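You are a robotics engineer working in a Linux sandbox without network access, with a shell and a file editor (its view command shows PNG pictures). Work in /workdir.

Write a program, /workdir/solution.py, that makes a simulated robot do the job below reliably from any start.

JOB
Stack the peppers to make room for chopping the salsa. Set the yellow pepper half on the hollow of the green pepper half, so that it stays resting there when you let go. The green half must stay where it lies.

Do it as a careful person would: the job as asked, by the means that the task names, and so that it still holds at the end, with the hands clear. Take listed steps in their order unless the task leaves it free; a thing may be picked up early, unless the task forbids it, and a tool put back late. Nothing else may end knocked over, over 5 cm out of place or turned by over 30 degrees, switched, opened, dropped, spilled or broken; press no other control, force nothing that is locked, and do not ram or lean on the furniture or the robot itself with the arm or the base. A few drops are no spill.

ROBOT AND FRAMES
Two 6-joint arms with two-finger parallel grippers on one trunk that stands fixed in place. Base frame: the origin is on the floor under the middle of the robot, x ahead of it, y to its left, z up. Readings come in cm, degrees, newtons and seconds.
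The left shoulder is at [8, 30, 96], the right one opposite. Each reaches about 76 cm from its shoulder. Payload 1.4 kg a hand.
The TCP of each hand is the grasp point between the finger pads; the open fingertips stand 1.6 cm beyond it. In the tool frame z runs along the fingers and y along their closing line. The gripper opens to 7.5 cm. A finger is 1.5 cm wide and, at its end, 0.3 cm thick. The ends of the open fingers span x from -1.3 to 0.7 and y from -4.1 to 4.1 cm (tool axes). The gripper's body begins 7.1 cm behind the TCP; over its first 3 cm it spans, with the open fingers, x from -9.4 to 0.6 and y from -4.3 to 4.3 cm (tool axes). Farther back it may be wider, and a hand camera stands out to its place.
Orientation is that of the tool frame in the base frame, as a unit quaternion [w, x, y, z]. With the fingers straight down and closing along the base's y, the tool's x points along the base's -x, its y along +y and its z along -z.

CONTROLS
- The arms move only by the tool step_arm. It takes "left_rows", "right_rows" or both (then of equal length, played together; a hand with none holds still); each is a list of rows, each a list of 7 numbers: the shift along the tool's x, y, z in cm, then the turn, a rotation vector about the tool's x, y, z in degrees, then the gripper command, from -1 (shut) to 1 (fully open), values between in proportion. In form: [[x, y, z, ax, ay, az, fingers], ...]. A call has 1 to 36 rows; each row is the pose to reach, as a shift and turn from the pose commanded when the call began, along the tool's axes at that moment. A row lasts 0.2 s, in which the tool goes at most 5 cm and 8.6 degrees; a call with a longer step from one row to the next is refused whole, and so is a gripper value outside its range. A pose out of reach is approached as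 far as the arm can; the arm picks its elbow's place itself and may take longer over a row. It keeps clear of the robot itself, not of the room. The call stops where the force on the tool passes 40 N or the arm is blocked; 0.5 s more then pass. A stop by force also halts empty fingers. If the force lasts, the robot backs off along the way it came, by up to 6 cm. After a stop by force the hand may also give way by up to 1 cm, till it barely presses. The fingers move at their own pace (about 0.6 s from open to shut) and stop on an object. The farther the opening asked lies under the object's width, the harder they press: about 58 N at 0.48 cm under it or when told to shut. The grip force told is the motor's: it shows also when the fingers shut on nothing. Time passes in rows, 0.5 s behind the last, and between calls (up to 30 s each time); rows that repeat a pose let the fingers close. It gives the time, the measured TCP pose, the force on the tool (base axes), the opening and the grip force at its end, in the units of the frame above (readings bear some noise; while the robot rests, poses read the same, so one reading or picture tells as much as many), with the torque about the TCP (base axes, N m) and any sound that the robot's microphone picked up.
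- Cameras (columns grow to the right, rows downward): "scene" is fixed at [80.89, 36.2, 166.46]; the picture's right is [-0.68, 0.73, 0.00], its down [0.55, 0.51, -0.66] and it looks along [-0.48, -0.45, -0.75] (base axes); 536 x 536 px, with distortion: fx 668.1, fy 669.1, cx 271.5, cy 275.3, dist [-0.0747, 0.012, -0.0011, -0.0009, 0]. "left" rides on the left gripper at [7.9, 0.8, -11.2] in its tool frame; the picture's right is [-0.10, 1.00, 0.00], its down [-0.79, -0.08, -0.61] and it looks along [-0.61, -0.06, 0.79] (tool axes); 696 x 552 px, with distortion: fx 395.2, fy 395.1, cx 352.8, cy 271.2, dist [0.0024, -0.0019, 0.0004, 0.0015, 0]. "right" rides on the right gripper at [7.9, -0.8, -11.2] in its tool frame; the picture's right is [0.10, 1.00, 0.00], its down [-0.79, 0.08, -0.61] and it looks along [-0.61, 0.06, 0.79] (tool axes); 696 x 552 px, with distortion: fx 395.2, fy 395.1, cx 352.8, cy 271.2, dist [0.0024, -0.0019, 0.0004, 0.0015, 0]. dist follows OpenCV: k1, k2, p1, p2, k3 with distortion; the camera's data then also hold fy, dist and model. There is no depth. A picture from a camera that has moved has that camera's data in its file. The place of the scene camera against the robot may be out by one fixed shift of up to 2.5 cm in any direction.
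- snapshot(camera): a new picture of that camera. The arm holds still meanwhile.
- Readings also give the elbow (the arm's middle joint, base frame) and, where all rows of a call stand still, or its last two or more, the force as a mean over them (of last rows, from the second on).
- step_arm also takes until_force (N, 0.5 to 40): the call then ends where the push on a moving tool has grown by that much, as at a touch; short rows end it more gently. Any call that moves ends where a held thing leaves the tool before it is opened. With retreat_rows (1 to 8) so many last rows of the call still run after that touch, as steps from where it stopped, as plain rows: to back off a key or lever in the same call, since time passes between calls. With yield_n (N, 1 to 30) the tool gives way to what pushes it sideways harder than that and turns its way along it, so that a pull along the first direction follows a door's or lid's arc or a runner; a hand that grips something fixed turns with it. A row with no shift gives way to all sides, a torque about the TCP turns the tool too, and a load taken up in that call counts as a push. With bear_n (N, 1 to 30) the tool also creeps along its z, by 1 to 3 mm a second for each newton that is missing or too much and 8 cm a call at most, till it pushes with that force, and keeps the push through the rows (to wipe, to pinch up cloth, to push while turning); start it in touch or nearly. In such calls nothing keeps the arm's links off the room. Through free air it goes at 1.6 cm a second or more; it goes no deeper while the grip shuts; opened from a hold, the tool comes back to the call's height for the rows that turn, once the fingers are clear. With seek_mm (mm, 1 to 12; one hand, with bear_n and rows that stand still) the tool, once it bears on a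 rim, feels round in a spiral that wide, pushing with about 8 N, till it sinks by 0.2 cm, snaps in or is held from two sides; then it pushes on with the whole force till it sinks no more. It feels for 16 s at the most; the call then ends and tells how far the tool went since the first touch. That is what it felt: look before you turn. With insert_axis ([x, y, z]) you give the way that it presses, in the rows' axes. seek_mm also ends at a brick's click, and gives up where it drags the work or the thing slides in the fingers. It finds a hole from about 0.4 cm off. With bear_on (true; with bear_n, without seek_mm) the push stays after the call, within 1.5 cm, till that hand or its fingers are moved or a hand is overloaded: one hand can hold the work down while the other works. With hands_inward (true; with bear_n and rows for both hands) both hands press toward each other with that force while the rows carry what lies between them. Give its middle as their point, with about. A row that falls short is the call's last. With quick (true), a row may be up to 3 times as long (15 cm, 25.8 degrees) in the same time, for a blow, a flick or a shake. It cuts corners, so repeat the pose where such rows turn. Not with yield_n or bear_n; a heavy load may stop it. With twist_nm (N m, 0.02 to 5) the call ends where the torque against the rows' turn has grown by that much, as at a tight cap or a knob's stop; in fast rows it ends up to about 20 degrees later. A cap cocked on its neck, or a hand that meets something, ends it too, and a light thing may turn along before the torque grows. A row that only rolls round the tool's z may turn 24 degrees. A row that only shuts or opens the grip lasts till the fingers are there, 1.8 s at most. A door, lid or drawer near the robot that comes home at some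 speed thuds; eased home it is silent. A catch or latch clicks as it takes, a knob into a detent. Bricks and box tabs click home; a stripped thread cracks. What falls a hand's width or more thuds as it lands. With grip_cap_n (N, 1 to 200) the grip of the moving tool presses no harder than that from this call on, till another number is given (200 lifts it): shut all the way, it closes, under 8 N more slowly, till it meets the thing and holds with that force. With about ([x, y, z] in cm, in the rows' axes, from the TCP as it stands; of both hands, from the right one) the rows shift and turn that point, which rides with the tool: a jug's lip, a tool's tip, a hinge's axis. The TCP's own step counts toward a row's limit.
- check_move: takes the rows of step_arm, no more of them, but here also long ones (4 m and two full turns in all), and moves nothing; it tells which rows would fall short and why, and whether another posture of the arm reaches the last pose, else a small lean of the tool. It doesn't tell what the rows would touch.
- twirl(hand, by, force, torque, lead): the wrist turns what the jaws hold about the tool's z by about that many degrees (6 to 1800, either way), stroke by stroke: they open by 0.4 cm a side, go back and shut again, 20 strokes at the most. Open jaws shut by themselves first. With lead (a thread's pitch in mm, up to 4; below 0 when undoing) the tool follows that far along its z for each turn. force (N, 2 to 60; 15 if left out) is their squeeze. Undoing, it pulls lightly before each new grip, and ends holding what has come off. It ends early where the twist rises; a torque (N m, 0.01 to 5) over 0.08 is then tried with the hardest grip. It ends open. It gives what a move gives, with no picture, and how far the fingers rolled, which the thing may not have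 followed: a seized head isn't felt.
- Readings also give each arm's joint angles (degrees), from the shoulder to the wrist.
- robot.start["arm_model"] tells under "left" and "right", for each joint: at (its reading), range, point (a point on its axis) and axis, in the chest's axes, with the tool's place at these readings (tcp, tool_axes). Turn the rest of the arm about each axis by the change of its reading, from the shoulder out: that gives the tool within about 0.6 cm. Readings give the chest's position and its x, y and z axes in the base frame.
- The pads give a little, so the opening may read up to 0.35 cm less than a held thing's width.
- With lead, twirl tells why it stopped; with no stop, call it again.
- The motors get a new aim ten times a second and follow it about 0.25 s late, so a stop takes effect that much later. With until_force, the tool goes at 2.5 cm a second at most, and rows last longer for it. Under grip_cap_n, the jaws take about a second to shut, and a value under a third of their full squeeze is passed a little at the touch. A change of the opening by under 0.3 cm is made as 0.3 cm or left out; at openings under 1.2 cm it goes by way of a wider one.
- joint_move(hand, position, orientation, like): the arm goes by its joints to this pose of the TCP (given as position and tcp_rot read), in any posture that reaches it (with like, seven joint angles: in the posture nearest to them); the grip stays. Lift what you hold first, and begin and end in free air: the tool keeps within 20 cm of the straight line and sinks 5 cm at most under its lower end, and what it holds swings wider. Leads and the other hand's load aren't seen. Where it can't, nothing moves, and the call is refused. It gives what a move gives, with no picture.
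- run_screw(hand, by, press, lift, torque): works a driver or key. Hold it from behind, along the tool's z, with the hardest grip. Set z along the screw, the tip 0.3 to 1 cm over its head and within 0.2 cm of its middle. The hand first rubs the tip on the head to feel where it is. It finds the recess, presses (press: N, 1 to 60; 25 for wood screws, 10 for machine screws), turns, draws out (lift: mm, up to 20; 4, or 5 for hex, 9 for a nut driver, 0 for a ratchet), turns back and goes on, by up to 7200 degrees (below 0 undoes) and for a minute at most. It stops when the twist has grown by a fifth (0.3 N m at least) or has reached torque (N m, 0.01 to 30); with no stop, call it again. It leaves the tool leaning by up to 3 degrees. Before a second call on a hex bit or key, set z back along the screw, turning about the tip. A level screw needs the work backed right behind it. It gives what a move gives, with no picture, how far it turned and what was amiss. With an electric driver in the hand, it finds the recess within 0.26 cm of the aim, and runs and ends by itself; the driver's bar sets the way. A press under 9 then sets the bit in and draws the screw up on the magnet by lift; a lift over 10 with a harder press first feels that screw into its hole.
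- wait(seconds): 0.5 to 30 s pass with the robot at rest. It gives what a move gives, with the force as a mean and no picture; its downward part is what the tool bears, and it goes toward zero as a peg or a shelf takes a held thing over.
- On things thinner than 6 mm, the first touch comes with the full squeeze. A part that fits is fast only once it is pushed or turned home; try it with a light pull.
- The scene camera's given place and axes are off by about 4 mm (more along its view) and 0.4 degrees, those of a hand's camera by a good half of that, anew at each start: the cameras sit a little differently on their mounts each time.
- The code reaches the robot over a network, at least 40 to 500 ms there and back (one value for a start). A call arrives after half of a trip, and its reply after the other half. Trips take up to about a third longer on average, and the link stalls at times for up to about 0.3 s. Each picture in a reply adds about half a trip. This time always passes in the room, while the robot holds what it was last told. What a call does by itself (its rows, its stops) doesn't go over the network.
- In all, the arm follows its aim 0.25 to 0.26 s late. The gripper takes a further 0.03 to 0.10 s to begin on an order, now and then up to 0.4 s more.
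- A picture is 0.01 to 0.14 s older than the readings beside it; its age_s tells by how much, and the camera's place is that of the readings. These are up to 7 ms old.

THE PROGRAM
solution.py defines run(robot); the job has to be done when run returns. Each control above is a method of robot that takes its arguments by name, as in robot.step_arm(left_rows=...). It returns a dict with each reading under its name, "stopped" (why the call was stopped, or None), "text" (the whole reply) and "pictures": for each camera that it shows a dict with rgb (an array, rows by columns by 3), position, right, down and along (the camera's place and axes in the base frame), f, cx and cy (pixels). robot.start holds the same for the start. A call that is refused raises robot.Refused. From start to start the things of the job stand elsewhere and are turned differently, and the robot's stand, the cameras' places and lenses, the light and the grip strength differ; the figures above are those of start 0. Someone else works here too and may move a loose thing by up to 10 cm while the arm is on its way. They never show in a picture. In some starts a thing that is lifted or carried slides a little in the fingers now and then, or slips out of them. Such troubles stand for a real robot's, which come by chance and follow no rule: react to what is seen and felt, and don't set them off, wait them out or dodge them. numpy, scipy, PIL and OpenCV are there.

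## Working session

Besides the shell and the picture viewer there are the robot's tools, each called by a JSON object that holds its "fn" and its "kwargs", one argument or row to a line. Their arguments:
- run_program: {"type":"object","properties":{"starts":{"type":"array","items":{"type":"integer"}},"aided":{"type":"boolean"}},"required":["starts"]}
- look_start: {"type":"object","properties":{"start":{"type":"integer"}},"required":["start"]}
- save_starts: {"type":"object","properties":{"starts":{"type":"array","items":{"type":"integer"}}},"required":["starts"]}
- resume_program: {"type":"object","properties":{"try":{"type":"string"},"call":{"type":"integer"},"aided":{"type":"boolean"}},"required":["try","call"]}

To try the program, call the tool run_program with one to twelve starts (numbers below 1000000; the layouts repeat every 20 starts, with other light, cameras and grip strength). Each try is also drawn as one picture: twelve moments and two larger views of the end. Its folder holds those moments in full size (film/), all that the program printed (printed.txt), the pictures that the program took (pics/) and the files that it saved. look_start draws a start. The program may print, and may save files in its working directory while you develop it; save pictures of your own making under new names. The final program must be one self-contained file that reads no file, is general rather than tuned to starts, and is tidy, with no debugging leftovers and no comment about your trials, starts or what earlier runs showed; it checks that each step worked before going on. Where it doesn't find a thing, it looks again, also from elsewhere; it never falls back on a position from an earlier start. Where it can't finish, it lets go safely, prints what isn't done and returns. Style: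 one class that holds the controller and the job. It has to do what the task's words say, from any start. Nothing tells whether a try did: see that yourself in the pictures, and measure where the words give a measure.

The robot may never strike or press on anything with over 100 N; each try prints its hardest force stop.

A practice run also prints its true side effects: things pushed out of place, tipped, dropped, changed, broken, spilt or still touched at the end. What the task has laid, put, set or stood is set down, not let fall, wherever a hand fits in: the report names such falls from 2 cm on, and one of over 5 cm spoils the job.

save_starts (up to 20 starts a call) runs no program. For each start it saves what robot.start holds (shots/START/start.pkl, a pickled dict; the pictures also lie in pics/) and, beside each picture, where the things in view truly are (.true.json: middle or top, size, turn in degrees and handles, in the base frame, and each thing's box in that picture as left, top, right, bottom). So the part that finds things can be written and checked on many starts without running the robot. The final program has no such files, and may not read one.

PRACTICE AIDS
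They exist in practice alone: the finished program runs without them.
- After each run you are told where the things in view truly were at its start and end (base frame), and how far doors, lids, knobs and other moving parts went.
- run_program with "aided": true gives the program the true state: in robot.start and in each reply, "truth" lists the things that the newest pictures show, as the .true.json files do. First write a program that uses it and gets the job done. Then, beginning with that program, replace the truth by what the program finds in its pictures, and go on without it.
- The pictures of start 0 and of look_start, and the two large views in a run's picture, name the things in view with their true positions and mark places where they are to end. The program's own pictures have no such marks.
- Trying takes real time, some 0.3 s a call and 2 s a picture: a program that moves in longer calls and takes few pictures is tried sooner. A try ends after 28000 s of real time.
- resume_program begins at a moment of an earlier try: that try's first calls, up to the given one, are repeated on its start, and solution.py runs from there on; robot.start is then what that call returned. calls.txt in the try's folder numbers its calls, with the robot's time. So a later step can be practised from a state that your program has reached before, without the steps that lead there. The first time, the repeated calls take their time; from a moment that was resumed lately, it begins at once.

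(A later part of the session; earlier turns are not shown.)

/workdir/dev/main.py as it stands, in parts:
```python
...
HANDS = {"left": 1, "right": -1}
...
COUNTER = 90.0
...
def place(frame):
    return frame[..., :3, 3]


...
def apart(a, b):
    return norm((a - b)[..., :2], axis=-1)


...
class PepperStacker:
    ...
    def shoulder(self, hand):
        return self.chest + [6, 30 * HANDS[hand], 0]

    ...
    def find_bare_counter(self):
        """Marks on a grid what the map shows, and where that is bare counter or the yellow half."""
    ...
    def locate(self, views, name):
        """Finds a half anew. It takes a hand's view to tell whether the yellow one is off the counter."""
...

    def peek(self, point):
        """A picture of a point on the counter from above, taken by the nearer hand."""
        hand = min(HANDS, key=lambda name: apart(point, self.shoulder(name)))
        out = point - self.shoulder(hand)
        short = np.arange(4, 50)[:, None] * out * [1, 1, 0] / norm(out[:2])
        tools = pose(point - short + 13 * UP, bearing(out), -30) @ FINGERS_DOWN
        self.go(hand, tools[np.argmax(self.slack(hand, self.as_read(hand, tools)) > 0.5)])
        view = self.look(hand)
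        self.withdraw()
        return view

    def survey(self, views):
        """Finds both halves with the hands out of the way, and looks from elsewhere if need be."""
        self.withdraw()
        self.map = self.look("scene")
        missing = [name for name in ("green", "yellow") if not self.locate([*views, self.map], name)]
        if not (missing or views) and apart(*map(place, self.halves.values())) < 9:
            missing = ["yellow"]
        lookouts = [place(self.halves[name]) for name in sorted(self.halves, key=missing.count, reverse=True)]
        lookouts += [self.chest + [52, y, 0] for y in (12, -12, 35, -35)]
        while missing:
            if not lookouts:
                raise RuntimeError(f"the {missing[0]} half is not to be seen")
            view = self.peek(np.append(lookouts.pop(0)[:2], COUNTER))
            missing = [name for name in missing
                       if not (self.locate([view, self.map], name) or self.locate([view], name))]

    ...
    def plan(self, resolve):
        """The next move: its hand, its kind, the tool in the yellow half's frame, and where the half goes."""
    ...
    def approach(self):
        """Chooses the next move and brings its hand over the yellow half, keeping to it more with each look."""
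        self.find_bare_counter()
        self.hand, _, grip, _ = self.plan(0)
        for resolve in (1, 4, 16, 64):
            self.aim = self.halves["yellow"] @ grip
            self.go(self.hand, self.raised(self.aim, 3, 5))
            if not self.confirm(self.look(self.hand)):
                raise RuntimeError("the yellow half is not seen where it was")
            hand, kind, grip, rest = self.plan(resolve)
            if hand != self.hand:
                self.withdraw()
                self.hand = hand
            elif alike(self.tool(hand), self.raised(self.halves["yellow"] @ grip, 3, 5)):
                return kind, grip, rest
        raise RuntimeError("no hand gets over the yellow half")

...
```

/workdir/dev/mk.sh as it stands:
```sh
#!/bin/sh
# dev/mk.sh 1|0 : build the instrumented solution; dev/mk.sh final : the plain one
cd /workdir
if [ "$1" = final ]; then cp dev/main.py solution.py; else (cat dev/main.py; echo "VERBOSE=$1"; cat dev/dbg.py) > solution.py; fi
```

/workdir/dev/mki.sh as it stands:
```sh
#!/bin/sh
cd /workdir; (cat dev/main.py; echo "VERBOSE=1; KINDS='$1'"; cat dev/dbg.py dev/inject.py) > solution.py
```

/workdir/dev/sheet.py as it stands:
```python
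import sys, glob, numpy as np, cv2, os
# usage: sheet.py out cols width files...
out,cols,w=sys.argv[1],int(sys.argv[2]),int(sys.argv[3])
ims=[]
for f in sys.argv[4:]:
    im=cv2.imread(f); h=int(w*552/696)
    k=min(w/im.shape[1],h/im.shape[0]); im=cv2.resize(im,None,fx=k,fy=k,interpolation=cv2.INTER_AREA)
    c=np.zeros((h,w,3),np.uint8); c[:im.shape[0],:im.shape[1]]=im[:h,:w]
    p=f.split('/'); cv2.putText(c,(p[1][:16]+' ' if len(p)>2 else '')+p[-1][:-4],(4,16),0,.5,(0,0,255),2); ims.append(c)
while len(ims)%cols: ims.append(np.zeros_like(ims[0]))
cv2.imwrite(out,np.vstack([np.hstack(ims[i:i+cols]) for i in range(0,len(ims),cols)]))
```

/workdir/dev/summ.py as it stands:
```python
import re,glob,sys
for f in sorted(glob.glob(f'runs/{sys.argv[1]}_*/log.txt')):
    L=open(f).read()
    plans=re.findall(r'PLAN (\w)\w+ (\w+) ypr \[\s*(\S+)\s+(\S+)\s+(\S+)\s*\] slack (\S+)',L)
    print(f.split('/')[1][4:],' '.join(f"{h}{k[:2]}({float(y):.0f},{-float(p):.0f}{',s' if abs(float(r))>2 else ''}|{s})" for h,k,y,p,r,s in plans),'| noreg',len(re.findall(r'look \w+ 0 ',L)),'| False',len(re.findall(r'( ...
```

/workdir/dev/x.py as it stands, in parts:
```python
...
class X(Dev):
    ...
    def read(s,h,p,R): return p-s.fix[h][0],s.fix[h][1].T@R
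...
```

```bash
cd /workdir && python - <<'EOF'
s=open('dev/main.py').read()
def rep(a,b):
    global s
    assert s.count(a)==1,a; s=s.replace(a,b)
rep('''    def peek(self, point):
        """A picture of a point on the counter from above, taken by the nearer hand."""
        hand = min(HANDS, key=lambda name: apart(point, self.shoulder(name)))
        out = point - self.shoulder(hand)
''','''    def peek(self, point, hand=None):
        """A picture of a point on the counter from above, taken by this hand or else the nearer one."""
        point = np.append(point[:2], COUNTER)
        hand = hand or min(HANDS, key=lambda name: apart(point, self.shoulder(name)))
        out = point - self.shoulder(hand)
''')
rep("view = self.peek(np.append(lookouts.pop(0)[:2], COUNTER))","view = self.peek(lookouts.pop(0))")
rep('''        self.find_bare_counter()
        self.hand, _, grip, _ = self.plan(0)
''','''        self.find_bare_counter()
        try:
            self.hand, _, grip, _ = self.plan(0)
        except RuntimeError:  # until a hand has looked, the map may show things farther off than they are
            self.locate([*(self.peek(place(self.halves["yellow"]), hand) for hand in HANDS), self.map], "yellow")
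            self.hand, _, grip, _ = self.plan(0)
''')
open('dev/main.py','w').write(s)
EOF
awk 'length>120' dev/main.py; sh dev/mk.sh 1; cat dev/mki.sh; cat dev/inject.py
```

```text
#!/bin/sh
cd /workdir; (cat dev/main.py; echo "VERBOSE=1; KINDS='$1'"; cat dev/dbg.py dev/inject.py) > solution.py

import zlib
class Inj(Dbg):
    done = False
    def setup(s):
        s.rng = np.random.default_rng(zlib.crc32(s.robot.start['pictures']['scene']['rgb'].tobytes()))
        s.kind = s.rng.choice(list(KINDS)); _print('INJECT', s.kind)
    def survey(s, views):
        super().survey(views)
        if not s.done and s.kind in 'AB':
            s.done = True; n = 'yellow' if s.kind == 'A' else 'green'; other = 'green' if s.kind == 'A' else 'yellow'
            s.find_bare_counter()
            for _ in range(500):
                d = apply(pose(yaw=s.rng.uniform(0, 360)), np.array([s.rng.uniform(3, 10), 0, 0])); p = place(s.halves[n]) + d
                if apart(p, place(s.halves[other])) > 10 and s.room(p[None], False)[0] > 2 and p[0] < 60: break
            s.halves[n] = pose(p, angles(s.halves[n])[0] + s.rng.uniform(-30, 30)); _print('  belief of', n, 'off by', d)
    def look(s, c):
        v = super().look(c)
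        if c != 'scene' or s.done or s.kind not in 'EF': return v
        s.done = True; n, other = ('yellow', 'green') if s.kind == 'E' else ('green', 'yellow')
        s.map = v; s.locate([v], n); s.locate([v], other); s.find_bare_counter(); F = s.halves[n]
        r = s.rng.choice([0.7, 1.2, 2, 4, 7, 10, 10])
        for _ in range(900):
            d = apply(pose(yaw=s.rng.uniform(0, 360)), np.array([r, 0, 0])); p = place(F) + d
            if apart(p, place(s.halves[other])) > 10 and (r < 5 or s.room(p[None], False)[0] > 3) and p[0] < 66: break
        turn = s.rng.uniform(-25, 25); G = pose(p, angles(F)[0] + turn); _print('  picture of', n, 'off by', d, round(turn))
        sq = np.array([[4, 4, 2.5], [-4, 4, 2.5], [-4, -4, 2.5], [4, -4, 2.5]])
        H = cv2.getPerspectiveTransform(np.float32(s.project(v, apply(F, sq))), np.float32(s.project(v, apply(G, sq))))
        m = s.silhouette(v, n, F); rgb = v['rgb'].copy(); size = m.shape[::-1]
        old = ndimage.binary_dilation(m, iterations=5); ys, xs = np.nonzero(old)
        ring = ndimage.binary_dilation(old, iterations=14) & ~ndimage.binary_dilation(old, iterations=4)
        fill = rgb[ring][s.rng.integers(ring.sum(), size=m.shape)]; rgb[old] = np.uint8(np.clip(1.5 * cv2.GaussianBlur(np.float32(fill), (0, 0), .6) - .5 * rgb[ring].mean(0), 0, 255))[old]
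        m2 = cv2.warpPerspective(np.float32(m), H, size)[..., None]
        rgb = np.uint8(rgb * (1 - m2) + m2 * cv2.warpPerspective(v['rgb'], H, size))
        s.halves = {}
        return s.segment(dict(rgb=rgb, pose=v['pose'], lens=v['lens'], dist=v['dist'], hidden=v['hidden'], shade=np.log(rgb.mean(2, dtype=np.float32) + 10), cam='scene'))
    blind = False; nw = 0
    def watch(s, **k):
        s.nw += 1
        if not s.done and s.kind in '12345' and s.nw >= int(s.kind): s.done = s.blind = True; _print('  blind at foot', s.foot(), 'hollow', s.hollow())
        return super().watch(**k)
    def track(s, views, name, spread, *a):
        return False if s.blind and spread is HELD else super().track(views, name, spread, *a)
    def let_go(s):
        if s.blind: s.blind = False; _print('  lets go at foot', s.foot())
        return super().let_go()
    def drop(s):
        s.done = True; h = s.hand; _print('  drop at foot', s.foot(), 'hollow', s.hollow())
        s.robot.step_arm(**{h + '_rows': [[0] * 6 + [1]] * 5}); s.state.update(s.robot.step_arm(**{h + '_rows': [[0] * 6 + [-1]] * 6}))
        raise RuntimeError('injected slip')
    def go(s, hand, tool, pace=3.5):
        if not s.done and s.held is not None and (s.kind == 'C' and pace == 1.8 or s.kind == 'D' and pace == 1.5):
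            f = s.rng.uniform(0.1, 0.9); t = s.tool(hand); t[:3, 3] += f * (place(tool) - place(t))
            try: super().go(hand, t, pace)
            except RuntimeError: pass
            s.drop()
        super().go(hand, tool, pace)
def run(robot):
    spy = Spy(robot)
    try: j = Inj(spy); j.setup(); j.run()
    except Exception as e: print('CRASH', repr(e), __import__('traceback').format_exc()[-700:])
    finally: pickle.dump((robot.start, spy.log), open('log.pkl', 'wb'))
```

{"fn": "run_program", "kwargs": {
  "starts": [3103,3183,3163,2101,3154,3149]
}}

```text
start 3103: the program ran to its end; ended at 102 s after 54 calls; force stops 0; side effects: none; picture: runs/054_start3103/film.png
truly, at the start (base frame, cm): yellow pepper half middle [67.0, 7.4, 91.5], turned -58.0 degrees; green pepper half middle [54.4, -10.9, 91.8], turned -76.0 degrees; right middle cupboard door middle [49.9, -27.6, 50.5], turned to 0.0 degrees (shut 0.0, open 108.0); left middle cupboard door middle [49.9, 17.2, 50.5], turned to 0.0 degrees (shut 0.0, open 108.0); stock cube middle [82.9, -24.4, 92.3], turned -90.0 degrees; pepper bowl middle [83.7, -30.8, 93.7], turned -90.0 degrees
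truly, at the end (base frame, cm): yellow pepper half middle [54.4, -11.0, 94.6], turned -68.0 degrees; green pepper half middle [54.4, -10.9, 91.8], turned -75.0 degrees
truly, parts that move: right middle cupboard door turns from 0 (shut) to 108 (open) degrees: 0 at the start, 0 to 0 on the way, 0 at the end; left middle cupboard door turns from 0 (shut) to 108 (open) degrees: 0 at the start, 0 to 0 on the way, 0 at the end
The yellow half rests on the hollow of the green half.

start 3183: the program ran to its end; ended at 97 s after 55 calls; force stops 0; side effects: none; picture: runs/054_start3183/film.png
truly, at the start (base frame, cm): yellow pepper half middle [67.0, 7.4, 91.5], turned -58.0 degrees; green pepper half middle [54.4, -10.9, 91.8], turned -76.0 degrees; teaspoon middle [61.0, 55.0, 90.7], turned -82.0 degrees; right middle cupboard door middle [49.9, -27.6, 50.5], turned to 0.0 degrees (shut 0.0, open 108.0); left middle cupboard door middle [49.9, 17.2, 50.5], turned to 0.0 degrees (shut 0.0, open 108.0); stock cube middle [82.9, -24.4, 92.3], turned -90.0 degrees; pepper bowl middle [83.7, -30.8, 93.7], turned -90.0 degrees
truly, at the end (base frame, cm): yellow pepper half middle [54.5, -11.0, 94.6], turned -74.0 degrees; green pepper half middle [54.4, -10.9, 91.8], turned -75.0 degrees; teaspoon middle [61.0, 55.0, 90.7], turned -82.0 degrees
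truly, parts that move: right middle cupboard door turns from 0 (shut) to 108 (open) degrees: 0 at the start, 0 to 0 on the way, 0 at the end; left middle cupboard door turns from 0 (shut) to 108 (open) degrees: 0 at the start, 0 to 0 on the way, 0 at the end
The yellow half rests on the hollow of the green half.

start 3163: the program ran to its end; ended at 327 s after 197 calls; force stops 0; side effects: none; picture: runs/054_start3163/film.png
truly, at the start (base frame, cm): yellow pepper half middle [67.0, 7.4, 91.5], turned -58.0 degrees; green pepper half middle [54.4, -10.9, 91.8], turned -76.0 degrees; right middle cupboard door middle [49.9, -27.6, 50.5], turned to 0.0 degrees (shut 0.0, open 108.0); left middle cupboard door middle [49.9, 17.2, 50.5], turned to 0.0 degrees (shut 0.0, open 108.0); stock cube middle [82.9, -24.4, 92.3], turned -90.0 degrees; pepper bowl middle [83.7, -30.8, 93.7], turned -90.0 degrees
truly, at the end (base frame, cm): yellow pepper half middle [54.4, -11.1, 94.6], turned -86.0 degrees; green pepper half middle [54.4, -11.2, 91.8], turned -73.0 degrees
truly, parts that move: right middle cupboard door turns from 0 (shut) to 108 (open) degrees: 0 at the start, 0 to 0 on the way, 0 at the end; left middle cupboard door turns from 0 (shut) to 108 (open) degrees: 0 at the start, 0 to 0 on the way, 0 at the end
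A step failed: the green half is not to be seen.
A step failed: the green half is not to be seen.
A step failed: the right arm stopped short: stopped in row 7 (right hand): the held thing left the tool; the commanded pose is now the measured one.
A step failed: the fingers do not line up with the yellow half.
The yellow half rests on the hollow of the green half.

start 2101: the program ran to its end; ended at 65 s after 32 calls; force stops 0; side effects: none; picture: runs/054_start2101/film.png
truly, at the start (base frame, cm): yellow pepper half middle [53.6, 23.0, 91.5], turned 10.0 degrees; green pepper half middle [45.3, -3.7, 91.8], turned -73.0 degrees; kitchen scale tare button middle [45.8, -73.1, 91.9], slid to -0.0 (shut 0.0, open 0.2); kitchen scale middle [54.0, -67.0, 90.9], turned -86.0 degrees
truly, at the end (base frame, cm): yellow pepper half middle [45.8, -4.4, 94.6], turned 11.0 degrees; green pepper half middle [45.3, -3.7, 91.8], turned -75.0 degrees; kitchen scale tare button middle [45.8, -73.1, 91.9], slid to -0.0 (shut 0.0, open 0.2); kitchen scale middle [54.0, -67.0, 90.9], turned -86.0 degrees; top pan unit pan drawer middle [54.6, -65.4, 77.0], slid to 0.0 (shut 0.0, open 47.5)
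truly, parts that move: kitchen scale tare button slides from 0 (shut) to 2 (open) mm: -0 at the start, -0 to -0 on the way, -0 at the end; top pan unit pan drawer slides from 0 (shut) to 475 (open) mm: 0 at the start, 0 to 0 on the way, 0 at the end
The yellow half rests on the hollow of the green half.

start 3154: the program ran to its end; ended at 107 s after 56 calls; force stops 0; side effects: none; picture: runs/054_start3154/film.png
truly, at the start (base frame, cm): yellow pepper half middle [51.2, 9.0, 91.5], turned -146.0 degrees; green pepper half middle [45.3, -18.6, 91.8], turned -85.0 degrees; kitchen scale tare button middle [45.8, -83.1, 91.9], slid to -0.0 (shut 0.0, open 0.2); pastry brush middle [54.0, 67.0, 90.6], turned -75.0 degrees; kitchen scale middle [54.0, -77.0, 90.9], turned -86.0 degrees
truly, at the end (base frame, cm): yellow pepper half middle [45.3, -18.7, 94.7], turned -64.0 degrees; green pepper half middle [45.2, -18.6, 91.8], turned -85.0 degrees; pastry brush middle [54.0, 67.0, 90.6], turned -75.0 degrees; kitchen scale tare button middle [45.8, -83.1, 91.9], slid to -0.0 (shut 0.0, open 0.2); kitchen scale middle [54.0, -77.0, 90.9], turned -86.0 degrees
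truly, parts that move: kitchen scale tare button slides from 0 (shut) to 2 (open) mm: -0 at the start, -0 to -0 on the way, -0 at the end
The yellow half rests on the hollow of the green half.

start 3149: the program ran to its end; ended at 58 s after 28 calls; force stops 0; side effects: none; picture: runs/054_start3149/film.png
truly, at the start (base frame, cm): yellow pepper half middle [52.5, 27.4, 91.5], turned -78.0 degrees; green pepper half middle [43.8, 1.3, 91.8], turned -97.0 degrees; kitchen scale tare button middle [45.8, -73.1, 91.9], slid to -0.0 (shut 0.0, open 0.2); kitchen scale middle [54.0, -67.0, 90.9], turned -86.0 degrees; top pan unit pan drawer middle [54.6, -65.4, 77.0], slid to 0.0 (shut 0.0, open 47.5)
truly, at the end (base frame, cm): yellow pepper half middle [44.0, 1.3, 94.6], turned -107.0 degrees; green pepper half middle [43.8, 1.3, 91.8], turned -97.0 degrees; kitchen scale tare button middle [45.8, -73.1, 91.9], slid to -0.0 (shut 0.0, open 0.2); teaspoon middle [46.0, 75.0, 90.7], turned -82.0 degrees; kitchen scale middle [54.0, -67.0, 90.9], turned -86.0 degrees; pastry brush middle [54.0, 77.0, 90.6], turned -75.0 degrees; top pan unit pan drawer middle [54.6, -65.4, 77.0], slid to 0.0 (shut 0.0, open 47.5)
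truly, parts that move: kitchen scale tare button slides from 0 (shut) to 2 (open) mm: -0 at the start, -0 to -0 on the way, -0 at the end; top pan unit pan drawer slides from 0 (shut) to 475 (open) mm: 0 at the start, 0 to 0 on the way, 0 at the end
The yellow half rests on the hollow of the green half.
```

```bash
cd /workdir && python dev/summ.py 054; cut -c1-150 runs/054_start3163/log.txt | sed 's/ mount.*//' | grep -v "  look .* 999" | awk '!/  mv/ || NR>0' | head -190
```

```text
start2101 lst(-75,35|3.0) lst(-76,45|2.9) | noreg 0 | False 0
start3103 ldr(84,0,s|1.6) ldr(85,0,s|1.8) rst(24,45|1.2) rst(20,45|1.2) | noreg 0 | False 0
start3149 lst(11,25|3.2) lst(11,25|4.2) | noreg 0 | False 0
start3154 lsh(-52,30|2.5) lsh(-55,25|2.5) rst(28,25|2.6) rst(27,25|2.9) | noreg 0 | False 0
start3163 ldr(84,0,s|2.0) ldr(84,0,s|2.0) rst(23,45|1.2) rst(19,45|1.2) rst(21,45|1.4) rst(21,45|1.4) rst(20,45|1.5) rst(22,45|1.6) ldr(-127,0,s|3.0) ldr(-127,0,s|3.2) rst(4,30|2.0) rst(6,30|2.1) | noreg 0 | False 8
start3183 ldr(87,0,s|1.9) ldr(84,-0,s|1.9) rst(19,45|1.4) rst(12,45|2.0) | noreg 0 | False 0
[1|2.0]   mv l 6 tool [39.83 30.23 96.08] lag [-0.03  0.   -0.57] gap 7.51 0.0 F [0.0, 0.7, -2.2] 
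[2|5.9]   mv l 16 tool [ 20.    53.86 101.86] lag [ 0.01 -0.14 -0.15] gap 7.51 0.0 F [-0.6, -3.3, -2.1] 
[3|7.7]   mv r 6 tool [ 39.78 -30.17  96.01] lag [-0.05  0.   -0.51] gap 7.51 0.2 F [1.9, 0.2, -1.0] 
[4|11.6]   mv r 16 tool [ 19.98 -53.79 101.86] lag [-0.01  0.21 -0.15] gap 7.51 0.0 F [-0.2, 3.3, -2.6] 
[5|11.6] search green True ['s'] mid [ 55.53 -11.98  91.8 ] yaw -74 tilt 0 iou [0.96]
[5|11.6] search yellow True ['s'] mid [68.26  6.48 91.5 ] yaw -57 tilt 0 iou [0.93]
[5|11.6] PLAN left draw ypr [ 84.37  -0.   -40.  ] slack 2.0 (array([53.26,  6.48, 90.  ]), -57)
[7|20.7]   mv l 29 tool [61.58  7.12 99.64] lag [-0.1   0.2   0.36] gap 7.51 0.0 F [-6.0, 3.7, -1.5] 
[8|20.7] search yellow True ['l', 's'] mid [68.17  6.57 91.5 ] yaw -57 tilt 0 iou [0.94 0.91]
[8|20.7] track yellow True ['l'] mid [68.16  6.6  91.5 ] yaw -58 tilt 0 iou [0.94]
[8|20.7] PLAN left draw ypr [ 83.66  -0.   -40.  ] slack 2.0 (array([53.16,  9.6 , 90.  ]), -58)
[9|24.0]   mv l 4 tool [62.62  6.42 98.82] lag [-0.01  0.14  0.43] gap 3.03 0.0 F [-3.1, 1.6, -1.0] 
[10|25.9]   mv l 6 tool [62.7   6.74 93.72] lag [-0.05 -0.12 -0.75] gap 3.03 0.1 F [5.2, -2.7, -0.1] 
[11|26.9]   mv l 2 tool [62.69  7.05 94.77] lag [-0.09 -0.06 -0.89] gap 3.03 0.1 F [5.9, -2.3, 0.5] 
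[12|26.9] track yellow True ['l'] mid [68.17  6.6  91.5 ] yaw -58 tilt 0 iou [0.95]
[13|28.5]   mv l 2 tool [63.53  6.8  95.03] lag [-0.32 -0.15  0.46] gap 3.03 0.1 F [-6.5, 2.0, -0.9] 
[14|29.6]   mv l 2 tool [63.93  6.91 93.59] lag [-0.15 -0.13  0.38] gap 3.03 0.2 F [-2.4, 0.5, 1.1] 
[15|30.6]   mv l 2 tool [64.64  6.84 92.44] lag [-0.3  -0.07  0.36] gap 3.03 0.0 F [-10.0, 3.6, -0.5] 
[16|30.6] track yellow True ['l'] mid [68.14  6.58 91.5 ] yaw -58 tilt 0 iou [0.95]
[17|33.2]   mv l 4 tool [64.77  6.77 92.71] lag [-0.15 -0.1   0.45] gap 1.55 0.1 F [-5.9, 1.8, -0.4] 
[18|38.0]   mv l 21 tool [50.05  9.8  92.39] lag [ 0.27  0.03 -0.21] gap 1.55 0.1 F [4.8, -1.1, 0.1] 
[19|39.7]   mv l 4 tool [50.06  9.8  92.42] lag [ 0.28  0.03 -0.18] gap 3.03 0.1 F [1.9, -0.8, -0.5] 
[20|41.9]   mv l 8 tool [45.79 10.29 97.8 ] lag [ 0.    0.05 -0.75] gap 3.03 0.0 F [1.3, 0.3, -2.8] 
[22|47.7]   mv l 23 tool [ 20.79  52.87 101.09] lag [-0.02 -0.43 -0.02] gap 7.51 0.1 F [-0.4, -3.8, -3.0] 
[23|47.7] track green True ['l', 's'] mid [ 55.57 -12.01  91.8 ] yaw -75 tilt 0 iou [0.   0.95]
[23|47.7] track yellow True ['l', 's'] mid [53.52  9.66 91.55] yaw -63 tilt 4 iou [0.94 0.92]
[23|47.7] PLAN right stack ypr [ 23.32 -45.     0.  ] slack 1.2 
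[25|56.6]   mv r 32 tool [50.11  7.81 99.43] lag [ 0.1  -0.28  0.53] gap 7.51 0.1 F [-4.6, -4.5, -2.6] 
[26|56.6] search yellow True ['r', 's'] mid [53.63  9.62 91.5 ] yaw -71 tilt 0 iou [0.95 0.94]
[26|56.6] track yellow True ['r'] mid [53.6   9.65 91.5 ] yaw -71 tilt 0 iou [0.95]
[26|56.6] PLAN right stack ypr [ 18.75 -45.     0.  ] slack 1.2 
[27|60.1]   mv r 7 tool [53.24  9.75 96.05] lag [ 0.11 -0.06  0.72] gap 7.51 0.1 F [-7.0, -6.3, -1.0] 
[28|61.0]   mv r 1 tool [53.19  9.6  95.65] lag [0.07 0.01 0.51] gap 7.51 0.1 F [-2.8, -2.8, -0.4] 
[29|61.0] track yellow True ['r'] mid [53.54  9.69 91.5 ] yaw -71 tilt 0 iou [0.95]
[30|63.3]   mv r 5 tool [53.07  9.65 91.71] lag [-0.03  0.09 -0.15] gap 7.51 0.2 F [7.7, 6.8, 1.9] 
[31|64.2]   mv r 1 tool [53.09  9.57 91.73] lag [-0.11  0.1  -0.78] gap 7.51 0.1 F [4.6, 3.9, 0.5] 
[32|65.1]   mv r 1 tool [53.07  9.54 92.1 ] lag [-0.21  0.07 -1.05] gap 7.51 0.0 F [-0.2, -0.5, -3.0] 
[33|65.1] track yellow True ['r'] mid [53.27  9.48 91.5 ] yaw -71 tilt 0 iou [0.88]
[34|67.7]   mv r 4 tool [53.06  9.51 91.95] lag [-0.17  0.02 -1.06] gap 6.33 9.1 F [-0.1, -0.1, -0.4] 
[35|67.7] track yellow True ['r'] mid [53.12  9.77 91.45] yaw -73 tilt 3 iou [0.93]
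[36|70.4]   mv r 7 tool [53.02  9.45 97.76] lag [-0.17 -0.06  0.16] gap 6.33 9.3 F [-6.9, -6.0, -3.5] 
[37|71.4]   mv r 2 tool [52.98  9.56 96.51] lag [-0.21 -0.03  0.12] gap 6.33 9.4 F [7.0, 6.9, 1.9] 
[38|71.4] track yellow True ['r'] mid [53.1   9.62 96.01] yaw -71 tilt 4 iou [0.94]
[39|75.3]   mv r 13 tool [54.44 -4.2  95.2 ] lag [-0.32  0.06 -1.2 ] gap 6.33 9.0 F [5.3, 3.4, 0.1] 
[40|76.5]   mv r 3 tool [54.53 -4.17 97.01] lag [-0.23  0.09 -1.39] gap 6.33 9.0 F [-1.8, 0.5, -2.6] 
[41|76.5] track yellow True ['r'] mid [54.7  -3.89 96.83] yaw -72 tilt 7 iou [0.96]
[42|79.6]   mv r 9 tool [ 55.57 -12.05  96.25] lag [-0.21  0.1  -0.99] gap 6.33 8.9 F [4.5, 3.0, 0.9] 
[43|79.6] track yellow True ['r'] mid [ 55.71 -12.    95.9 ] yaw -73 tilt 6 iou [0.96]
[43|79.6] track green False ['r'] mid [ 55.57 -12.01  91.8 ] yaw -75 tilt 0 iou [0.77]
[44|79.6] track green False ['s'] mid [ 55.57 -12.01  91.8 ] yaw -75 tilt 0 iou [0.66]
[44|79.6] search green False ['s'] mid [ 55.57 -12.01  91.8 ] yaw -75 tilt 0 iou [0.66]
[44|79.6] search green False ['r'] mid [ 55.57 -12.01  91.8 ] yaw -75 tilt 0 iou [0.77]
>>> A step failed: the green half is not to be seen.
[45|82.5]   mv r 3 tool [ 55.59 -12.08  97.43] lag [-0.19  0.05 -1.4 ] gap 6.33 9.7 F [1.4, 0.4, -3.1] 
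[46|86.9]   mv r 19 tool [52.33  8.61 96.63] lag [ 0.   -0.15  0.18] gap 6.33 8.2 F [-6.0, -7.1, -2.8] 
[47|86.9] track yellow True ['r'] mid [52.6   8.4  96.15] yaw -70 tilt 6 iou [0.94]
[48|89.4]   mv r 6 tool [53.04  9.19 92.47] lag [-0.05 -0.32  0.46] gap 6.33 8.2 F [3.8, 4.4, 2.2] 
[49|91.1]   mv r 4 tool [53.21  9.4  92.28] lag [ 0.12 -0.11  0.27] gap 7.51 0.1 F [2.3, 2.0, 1.8] 
[50|92.5]   mv r 4 tool [53.03  9.37 95.61] lag [ 0.24 -0.01  0.72] gap 7.51 0.0 F [-4.7, -5.6, -2.5] 
[51|94.2]   mv r 5 tool [50.34  8.28 98.84] lag [ 0.28  0.04 -0.94] gap 7.51 0.1 F [2.1, 2.4, -1.2] 
[54|102.5]   mv r 32 tool [ 21.22 -55.04 101.37] lag [-0.01  0.03 -0.07] gap 7.51 0.0 F [0.0, 3.8, -3.3] 
[55|102.5] track green True ['s'] mid [ 55.54 -11.98  91.8 ] yaw -74 tilt 0 iou [0.96]
[55|102.5] search yellow True ['s'] mid [53.6  9.3 91.5] yaw -69 tilt 0 iou [0.95]
[55|102.5] PLAN right stack ypr [ 20.64 -45.     0.  ] slack 1.4 
[57|111.8]   mv r 32 tool [50.06  7.72 99.49] lag [ 0.13 -0.19  0.59] gap 7.51 0.1 F [-4.9, -5.0, -2.6] 
[58|111.8] search yellow True ['r', 's'] mid [53.55  9.39 91.5 ] yaw -65 tilt 0 iou [0.94 0.94]
[58|111.8] track yellow True ['r'] mid [53.42  9.48 91.5 ] yaw -69 tilt 0 iou [0.95]
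[58|111.8] PLAN right stack ypr [ 20.65 -45.    -0.  ] slack 1.4 
[59|115.3]   mv r 7 tool [52.78  9.74 95.99] lag [-0.15  0.2   0.72] gap 7.51 0.2 F [-3.1, -2.3, 0.1] 
[60|116.2]   mv r 1 tool [53.17  9.38 95.82] lag [-0.04  0.24  0.68] gap 7.51 0.1 F [-8.3, -7.0, -1.3] 
[61|116.2] track yellow True ['r'] mid [53.46  9.5  91.5 ] yaw -69 tilt 0 iou [0.95]
[62|117.7]   mv r 1 tool [53.18  9.33 95.81] lag [0.05 0.2  0.62] gap 7.51 0.1 F [-1.7, 0.3, 0.6] 
[63|117.7] track yellow True ['r'] mid [53.49  9.53 91.5 ] yaw -70 tilt 0 iou [0.95]
[64|120.1]   mv r 5 tool [52.99  9.25 91.62] lag [-0.09  0.05 -0.12] gap 7.51 0.1 F [-3.9, -2.5, 0.8] 
[65|121.2]   mv r 2 tool [53.12  9.39 91.75] lag [-0.11  0.04 -0.73] gap 7.51 0.1 F [5.3, 5.7, 1.0] 
[66|122.1]   mv r 1 tool [53.08  9.4  92.15] lag [-0.16  0.04 -0.94] gap 7.51 0.1 F [7.3, 7.1, -0.1] 
[67|122.1] track yellow True ['r'] mid [53.45  9.49 91.5 ] yaw -70 tilt 0 iou [0.9]
[68|124.8]   mv r 4 tool [53.25  9.22 92.31] lag [-0.09  0.06 -0.67] gap 6.33 9.3 F [0.6, -0.7, 0.5] 
[69|124.8] track yellow True ['r'] mid [53.49  9.43 91.38] yaw -71 tilt 3 iou [0.92]
[70|127.5]   mv r 7 tool [53.17  9.19 97.71] lag [-0.19  0.01  0.06] gap 6.33 9.2 F [-10.7, -9.5, -5.1] 
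[71|128.4]   mv r 1 tool [53.25  9.13 96.54] lag [-0.21 -0.1  -0.38] gap 6.33 8.2 F [1.6, 1.5, 0.1] 
[72|129.2]   mv r 1 tool [53.39  9.31 97.65] lag [-0.09 -0.03  0.3 ] gap 6.33 8.6 F [-6.1, -7.1, -3.1] 
[73|130.1]   mv r 1 tool [53.14  9.14 96.09] lag [-0.22 -0.13 -0.59] gap 6.33 8.7 F [3.6, 3.2, 1.3] 
[74|130.1] track yellow True ['r'] mid [53.33  9.36 95.15] yaw -70 tilt 5 iou [0.92]
[75|131.9]   mv r 2 tool [53.24  9.21 97.94] lag [-0.12 -0.06  0.41] gap 6.33 8.5 F [-4.4, -4.9, -2.8] 
[76|133.0]   mv r 2 tool [53.1   9.12 96.67] lag [-0.16 -0.08  0.13] gap 6.33 7.8 F [-8.1, -7.3, -3.3] 
[77|133.0] track yellow True ['r'] mid [53.35  9.35 95.82] yaw -70 tilt 5 iou [0.92]
[78|137.0]   mv r 13 tool [54.53 -4.22 95.82] lag [-0.25  0.11 -1.13] gap 6.33 8.7 F [9.0, 5.7, 1.9] 
[79|138.2]   mv r 3 tool [54.58 -4.3  97.51] lag [-0.2   0.03 -1.38] gap 6.33 8.0 F [0.1, 0.9, -3.8] 
[80|138.2] track yellow True ['r'] mid [54.68 -4.   96.58] yaw -73 tilt 6 iou [0.95]
[81|141.4]   mv r 9 tool [ 55.35 -12.07  96.75] lag [-0.32  0.03 -1.04] gap 6.33 8.7 F [-0.7, 0.0, -2.0] 
[82|141.4] track yellow True ['r'] mid [ 55.55 -11.92  95.77] yaw -75 tilt 5 iou [0.95]
[82|141.4] track green False ['r'] mid [ 55.54 -11.98  91.8 ] yaw -74 tilt 0 iou [0.8]
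[83|141.4] track green False ['s'] mid [ 55.54 -11.98  91.8 ] yaw -74 tilt 0 iou [0.74]
[83|141.4] search green False ['s'] mid [ 55.54 -11.98  91.8 ] yaw -74 tilt 0 iou [0.74]
[83|141.4] search green False ['r'] mid [ 55.54 -11.98  91.8 ] yaw -74 tilt 0 iou [0.8]
>>> A step failed: the green half is not to be seen.
[84|144.1]   mv r 2 tool [ 55.47 -12.05  98.36] lag [-0.23  0.04 -1.02] gap 6.33 8.1 F [-0.4, -1.2, -3.0] 
[85|148.6]   mv r 19 tool [52.53  8.48 97.26] lag [ 0.03 -0.21  0.19] gap 6.33 8.3 F [-9.2, -9.8, -3.7] 
[86|148.6] track yellow True ['r'] mid [52.8   8.37 96.13] yaw -68 tilt 7 iou [0.93]
[87|151.2]   mv r 6 tool [53.14  9.27 93.25] lag [-0.08 -0.25  0.62] gap 6.33 8.2 F [0.3, -0.1, 1.3] 
[88|152.0]   mv r 1 tool [53.15  9.32 92.7 ] lag [-0.18 -0.25  0.5 ] gap 6.33 8.5 F [1.0, 0.5, 1.0] 
[89|153.7]   mv r 4 tool [53.25  9.38 92.67] lag [-0.08 -0.19  0.47] gap 7.51 0.1 F [-6.5, -5.5, -2.3] 
[90|155.1]   mv r 4 tool [53.18  9.36 95.59] lag [ 0.14 -0.06  0.51] gap 7.51 0.1 F [-6.4, -5.8, -2.1] 
[91|156.8]   mv r 5 tool [50.77  8.13 99.32] lag [ 0.36  0.08 -0.65] gap 7.51 0.2 F [6.0, 5.7, 2.6] 
[94|165.2]   mv r 32 tool [ 21.25 -55.09 101.44] lag [-0.04  0.03  0.01] gap 7.51 0.0 F [1.1, -1.2, 1.7] 
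[95|165.2] track green True ['s'] mid [ 55.54 -11.99  91.8 ] yaw -74 tilt 0 iou [0.95]
[95|165.2] search yellow True ['s'] mid [53.35  9.3  91.5 ] yaw -70 tilt 0 iou [0.94]
[95|165.2] PLAN right stack ypr [ 20.4 -45.    0. ] slack 1.5 
[97|174.5]   mv r 32 tool [49.87  7.75 99.5 ] lag [ 0.2  -0.18  0.6 ] gap 7.51 0.1 F [-5.5, -7.4, -2.9] 
[98|174.5] search yellow True ['r', 's'] mid [53.28  9.39 91.5 ] yaw -63 tilt 0 iou [0.94 0.94]
[98|174.5] track yellow True ['r'] mid [53.17  9.46 91.5 ] yaw -68 tilt 0 iou [0.95]
[98|174.5] PLAN right stack ypr [ 22.36 -45.     0.  ] slack 1.6 
[99|178.2]   mv r 7 tool [52.51  9.79 95.55] lag [-0.1   0.3   0.28] gap 7.51 0.1 F [6.9, 7.7, 2.4] 
[100|179.1]   mv r 1 tool [52.88  9.32 95.42] lag [-0.03  0.3  -0.16] gap 7.51 0.1 F [3.2, 4.6, 1.6] 
[101|179.1] track yellow True ['r'] mid [53.2   9.52 91.5 ] yaw -68 tilt 0 iou [0.94]
[102|180.6]   mv r 1 tool [52.78  9.19 94.99] lag [-0.09  0.11 -1.03] gap 7.51 0.0 F [0.7, 1.2, -1.1] 
[103|181.7]   mv r 2 tool [52.86  9.27 95.9 ] lag [-0.07  0.   -0.99] gap 7.51 0.0 F [-1.2, -1.1, -1.4] 
[104|181.7] track yellow True ['r'] mid [53.15  9.51 91.5 ] yaw -68 tilt 0 iou [0.95]
[105|184.0]   mv r 5 tool [52.73  9.4  92.56] lag [-0.12  0.04 -0.8 ] gap 7.51 0.0 F [9.4, 9.5, 2.5] 
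[106|184.0] track yellow True ['r'] mid [53.17  9.48 91.5 ] yaw -68 tilt 0 iou [0.91]
[107|187.1]   mv r 4 tool [52.89  9.02 92.53] lag [-0.08 -0.07 -0.81] gap 6.44 6.2 F [4.3, 4.4, 1.4] 
[108|187.1] track yellow True ['r'] mid [53.25  9.36 91.44] yaw -67 tilt 3 iou [0.91]
[109|190.3]   mv r 7 tool [52.95  9.   97.95] lag [-0.05 -0.14  0.02] gap 6.29 9.6 F [-4.7, -5.6, -3.0] 
[110|191.3]   mv r 2 tool [52.94  9.07 97.45] lag [-0.03 -0.14  0.36] gap 6.29 10.2 F [-2.7, -4.1, -1.5] 
[111|191.3] track yellow True ['r'] mid [53.28  9.4  96.35] yaw -66 tilt 5 iou [0.9]
[112|195.2]   mv r 13 tool [54.3  -4.25 96.02] lag [-0.28  0.1  -1.17] gap 6.33 6.4 F [5.5, 4.2, 0.7] 
[113|196.5]   mv r 3 tool [54.36 -4.28 97.78] lag [-0.22  0.07 -1.38] gap 6.33 6.8 F [-5.4, -1.8, -4.4] 
[114|196.5] track yellow True ['r'] mid [54.6  -3.78 95.84] yaw -70 tilt 7 iou [0.94]
[115|198.3]   mv r 2 tool [54.37 -4.06 99.13] lag [-0.17  0.08 -1.16] gap 6.33 6.6 F [-0.8, -0.6, -2.0] 
[116|198.3] track yellow True ['r'] mid [54.66 -3.81 96.96] yaw -74 tilt 8 iou [0.95]
[117|201.4]   mv r 9 tool [ 55.4  -10.24  98.7 ] lag [0. 0. 0.] gap 4.37 0.5 F [1.2, 1.3, 0.6] 
>>> A step failed: the right arm stopped short: stopped in row 7 (right hand): the held thing left the tool; the commanded pose is now the measured on
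[118|203.1]   mv r 4 tool [ 55.39 -10.2   98.68] lag [-0.01  0.04 -0.02] gap 7.47 0.1 F [-0.4, 0.0, -0.2] 
[119|204.6]   mv r 4 tool [ 55.1  -10.3  100.84] lag [ 0.01  0.09 -0.72] gap 7.47 0.1 F [-5.7, -3.0, -4.3] 
[120|206.2]   mv r 5 tool [ 52.36 -11.55 105.47] lag [ 0.11  0.18 -0.82] gap 7.47 0.1 F [5.1, 2.3, 1.1] 
[123|213.1]   mv r 25 tool [ 21.1  -54.73 101.56] lag [-0.14  0.16 -0.13] gap 7.47 0.0 F [-0.4, 4.1, -2.4] 
[124|213.1] track green True ['s'] mid [ 55.56 -12.16  91.8 ] yaw -72 tilt 0 iou [0.97]
[124|213.1] search yellow True ['s'] mid [53.75 -4.71 91.5 ] yaw -91 tilt 0 iou [0.95]
[126|220.4]   mv r 26 tool [ 50.27  -6.79 103.3 ] lag [ 0.05 -0.21  0.3 ] gap 7.47 0.1 F [0.2, -0.6, 1.5] 
[129|227.8]   mv r 26 tool [ 21.32 -54.96 101.7 ] lag [-0.07  0.21 -0.12] gap 7.47 0.0 F [-0.3, 1.6, -1.6] 
[129|227.8] track yellow True ['r', 's'] mid [53.49 -4.53 91.64] yaw -88 tilt 6 iou [0.96 0.93]
[129|227.8] PLAN left draw ypr [-126.78   -0.     25.  ] slack 3.0 (array([50.73,  1.47, 90.  ]), -88)
[131|239.2]   mv l 45 tool [ 49.54  -0.77 100.51] lag [-0.16  0.25  0.53] gap 7.51 0.1 F [-4.0, 4.7, -2.7] 
[132|239.2] search yellow True ['l', 's'] mid [53.67 -4.65 91.5 ] yaw -89 tilt 0 iou [0.96 0.95]
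[132|239.2] track yellow True ['l'] mid [53.65 -4.63 91.5 ] yaw -88 tilt 0 iou [0.96]
[132|239.2] PLAN left draw ypr [-126.92   -0.     25.  ] slack 3.2 (array([50.65,  1.37, 90.  ]), -88)
[133|242.8]   mv l 4 tool [ 50.25  -0.9  101.1 ] lag [-0.19  0.08  0.6 ] gap 3.0 0.1 F [-2.0, 3.1, -0.3] 
[134|245.0]   mv l 8 tool [50.52 -1.53 95.81] lag [0.1  0.12 1.06] gap 3.0 0.1 F [1.0, 1.0, 3.9] 
[135|245.9]   mv l 1 tool [50.24 -1.57 94.94] lag [0.1  0.12 0.65] gap 3.0 0.1 F [2.2, -1.1, 1.9] 
[136|246.7]   mv l 1 tool [50.18 -1.51 94.9 ] lag [0.04 0.18 0.21] gap 3.0 0.0 F [-3.8, 3.0, -2.4] 
[137|247.6]   mv l 1 tool [50.21 -1.64 95.13] lag [ 0.01  0.11 -0.01] gap 3.0 0.1 F [0.3, 1.5, -0.6] 
[138|247.6] track yellow True ['l'] mid [53.64 -4.6  91.5 ] yaw -88 tilt 0 iou [0.97]
[139|249.2]   mv l 2 tool [50.52 -1.89 94.43] lag [-0.24  0.16  0.52] gap 3.0 0.1 F [-6.5, 5.7, -1.5] 
[140|250.1]   mv l 1 tool [50.8  -2.01 93.84] lag [-0.22  0.1   0.46] gap 3.0 0.1 F [-4.7, 4.4, -1.8] 
[141|251.3]   mv l 3 tool [51.42 -2.62 93.06] lag [-0.11 -0.17  1.08] gap 3.0 0.0 F [-0.7, 2.5, 1.1] 
[142|252.3]   mv l 1 tool [51.5  -2.53 92.85] lag [ 0.08 -0.35  1.48] gap 3.0 0.0 F [0.9, -1.3, 2.5] 
[143|253.1]   mv l 1 tool [51.56 -2.51 92.79] lag [ 0.32 -0.51  1.82] gap 3.0 0.7 F [-4.9, 3.3, -0.2] 
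[144|254.0]   mv l 1 tool [51.52 -2.55 92.81] lag [ 0.53 -0.71  1.96] gap 3.0 0.4 F [0.6, 0.3, 2.1] 
[145|254.0] track yellow True ['l'] mid [53.76 -4.62 91.5 ] yaw -88 tilt 0 iou [0.97]
[146|255.5]   mv l 1 tool [51.56 -2.42 92.88] lag [ 0.66 -0.75  2.03] gap 3.0 0.3 F [-2.6, 2.3, 3.3] 
[147|256.4]   mv l 1 tool [51.52 -2.47 92.89] lag [ 0.76 -0.83  2.04] gap 3.0 1.2 F [-2.3, 2.1, 1.3] 
[148|257.2]   mv l 1 tool [51.49 -2.4  92.91] lag [ 0.83 -0.85  2.06] gap 3.0 0.5 F [-2.9, 2.3, 1.3] 
[149|258.1]   mv l 1 tool [51.49 -2.4  92.91] lag [ 0.9  -0.87  2.06] gap 3.0 0.4 F [-2.4, 2.7, 1.6] 
[150|258.1] track yellow True ['l'] mid [53.77 -4.54 91.5 ] yaw -88 tilt 0 iou [0.96]
[151|259.5]   mv l 1 tool [51.41 -2.48 92.95] lag [ 0.89 -1.04  2.11] gap 3.0 0.4 F [2.5, -0.8, 1.9] 
[152|260.4]   mv l 1 tool [51.44 -2.43 92.94] lag [ 0.91 -1.15  2.1 ] gap 3.0 0.2 F [2.6, -3.3, 4.2] 
[153|261.2]   mv l 1 tool [51.44 -2.41 92.93] lag [ 0.92 -1.25  2.09] gap 3.0 1.3 F [3.1, -5.3, 2.6] 
[154|262.1]   mv l 1 tool [51.45 -2.38 92.92] lag [ 0.95 -1.32  2.08] gap 3.0 0.8 F [4.1, -3.7, 3.3] 
[155|262.1] track yellow True ['l'] mid [53.71 -4.43 91.5 ] yaw -88 tilt 0 iou [0.96]
[156|263.6]   mv l 1 tool [51.38 -2.31 92.93] lag [ 0.95 -1.43  2.08] gap 3.0 0.6 F [1.9, -3.3, 2.8] 
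[157|264.4]   mv l 1 tool [51.41 -2.28 92.93] lag [ 0.98 -1.52  2.08] gap 3.0 0.6 F [2.1, -4.2, 3.9] 
[158|265.2]   mv l 1 tool [51.38 -2.24 92.94] lag [ 0.98 -1.57  2.09] gap 3.0 0.8 F [3.8, -5.3, 3.6] 
[159|266.1]   mv l 1 tool [51.3  -2.11 92.9 ] lag [ 0.9  -1.49  2.05] gap 3.0 0.9 F [-5.0, 2.2, 2.1] 
[160|266.1] track yellow True ['l'] mid [53.67 -4.27 91.5 ] yaw -88 tilt 0 iou [0.96]
>>> A step failed: the fingers do not line up with the yellow half.
[161|268.2]   mv l 4 tool [51.31 -2.19 92.96] lag [ 0.9  -1.49  2.07] gap 3.0 0.9 F [-2.2, -0.1, 1.5] 
[162|270.4]   mv l 8 tool [48.6   0.45 97.13] lag [-0.06 -0.25 -0.82] gap 3.0 0.1 F [3.2, -2.5, -0.9] 
[164|272.1]   mv l 2 tool [48.51  0.4  99.57] lag [-0.05 -0.3  -0.04] gap 3.0 0.1 F [3.5, -2.4, 1.6] 
[166|282.4]   mv l 45 tool [ 21.3   52.71 101.64] lag [-0.06 -0.44  0.02] gap 7.51 0.0 F [-0.3, -3.5, -3.0] 
[167|282.4] track green True ['s'] mid [ 55.61 -12.34  91.8 ] yaw -73 tilt 0 iou [0.95]
[167|282.4] search yellow True ['s'] mid [52.37 -2.9  91.5 ] yaw -86 tilt 0 iou [0.97]
[167|282.4] PLAN right stack ypr [  3.58 -30.     0.  ] slack 2.0 
[169|290.9]   mv r 28 tool [ 49.64  -3.29 100.16] lag [ 0.15 -0.2   0.37] gap 7.47 0.0 F [-5.0, -3.9, -3.0] 
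[170|290.9] search yellow True ['r', 's'] mid [52.35 -2.86 91.5 ] yaw -84 tilt 0 iou [0.95 0.97]
[170|290.9] track yellow True ['r'] mid [52.35 -2.81 91.5 ] yaw -84 tilt 0 iou [0.95]
[170|290.9] PLAN right stack ypr [  6.44 -30.    -0.  ] slack 2.1 
[171|294.7]   mv r 7 tool [51.81 -2.57 96.1 ] lag [-0.01  0.09  0.5 ] gap 7.47 0.1 F [2.6, 2.9, 2.1] 
[172|295.6]   mv r 1 tool [51.83 -2.91 95.08] lag [-0.14  0.04 -0.38] gap 7.47 0.1 F [3.4, 3.5, 2.4] 
[173|296.6]   mv r 2 tool [51.98 -2.88 95.58] lag [-0.13  0.02 -0.77] gap 7.47 0.0 F [5.1, 3.7, 1.6] 
```

```bash
cd /workdir && R=runs/054_start3163; python dev/sheet.py dev/o.png 3 560 $R/v043.jpg $R/v044.jpg $R/v082.jpg $R/v106.jpg $R/v111.jpg $R/v114.jpg $R/v116.jpg $R/v150.jpg $R/v069.jpg
```

```text
(no output)
```

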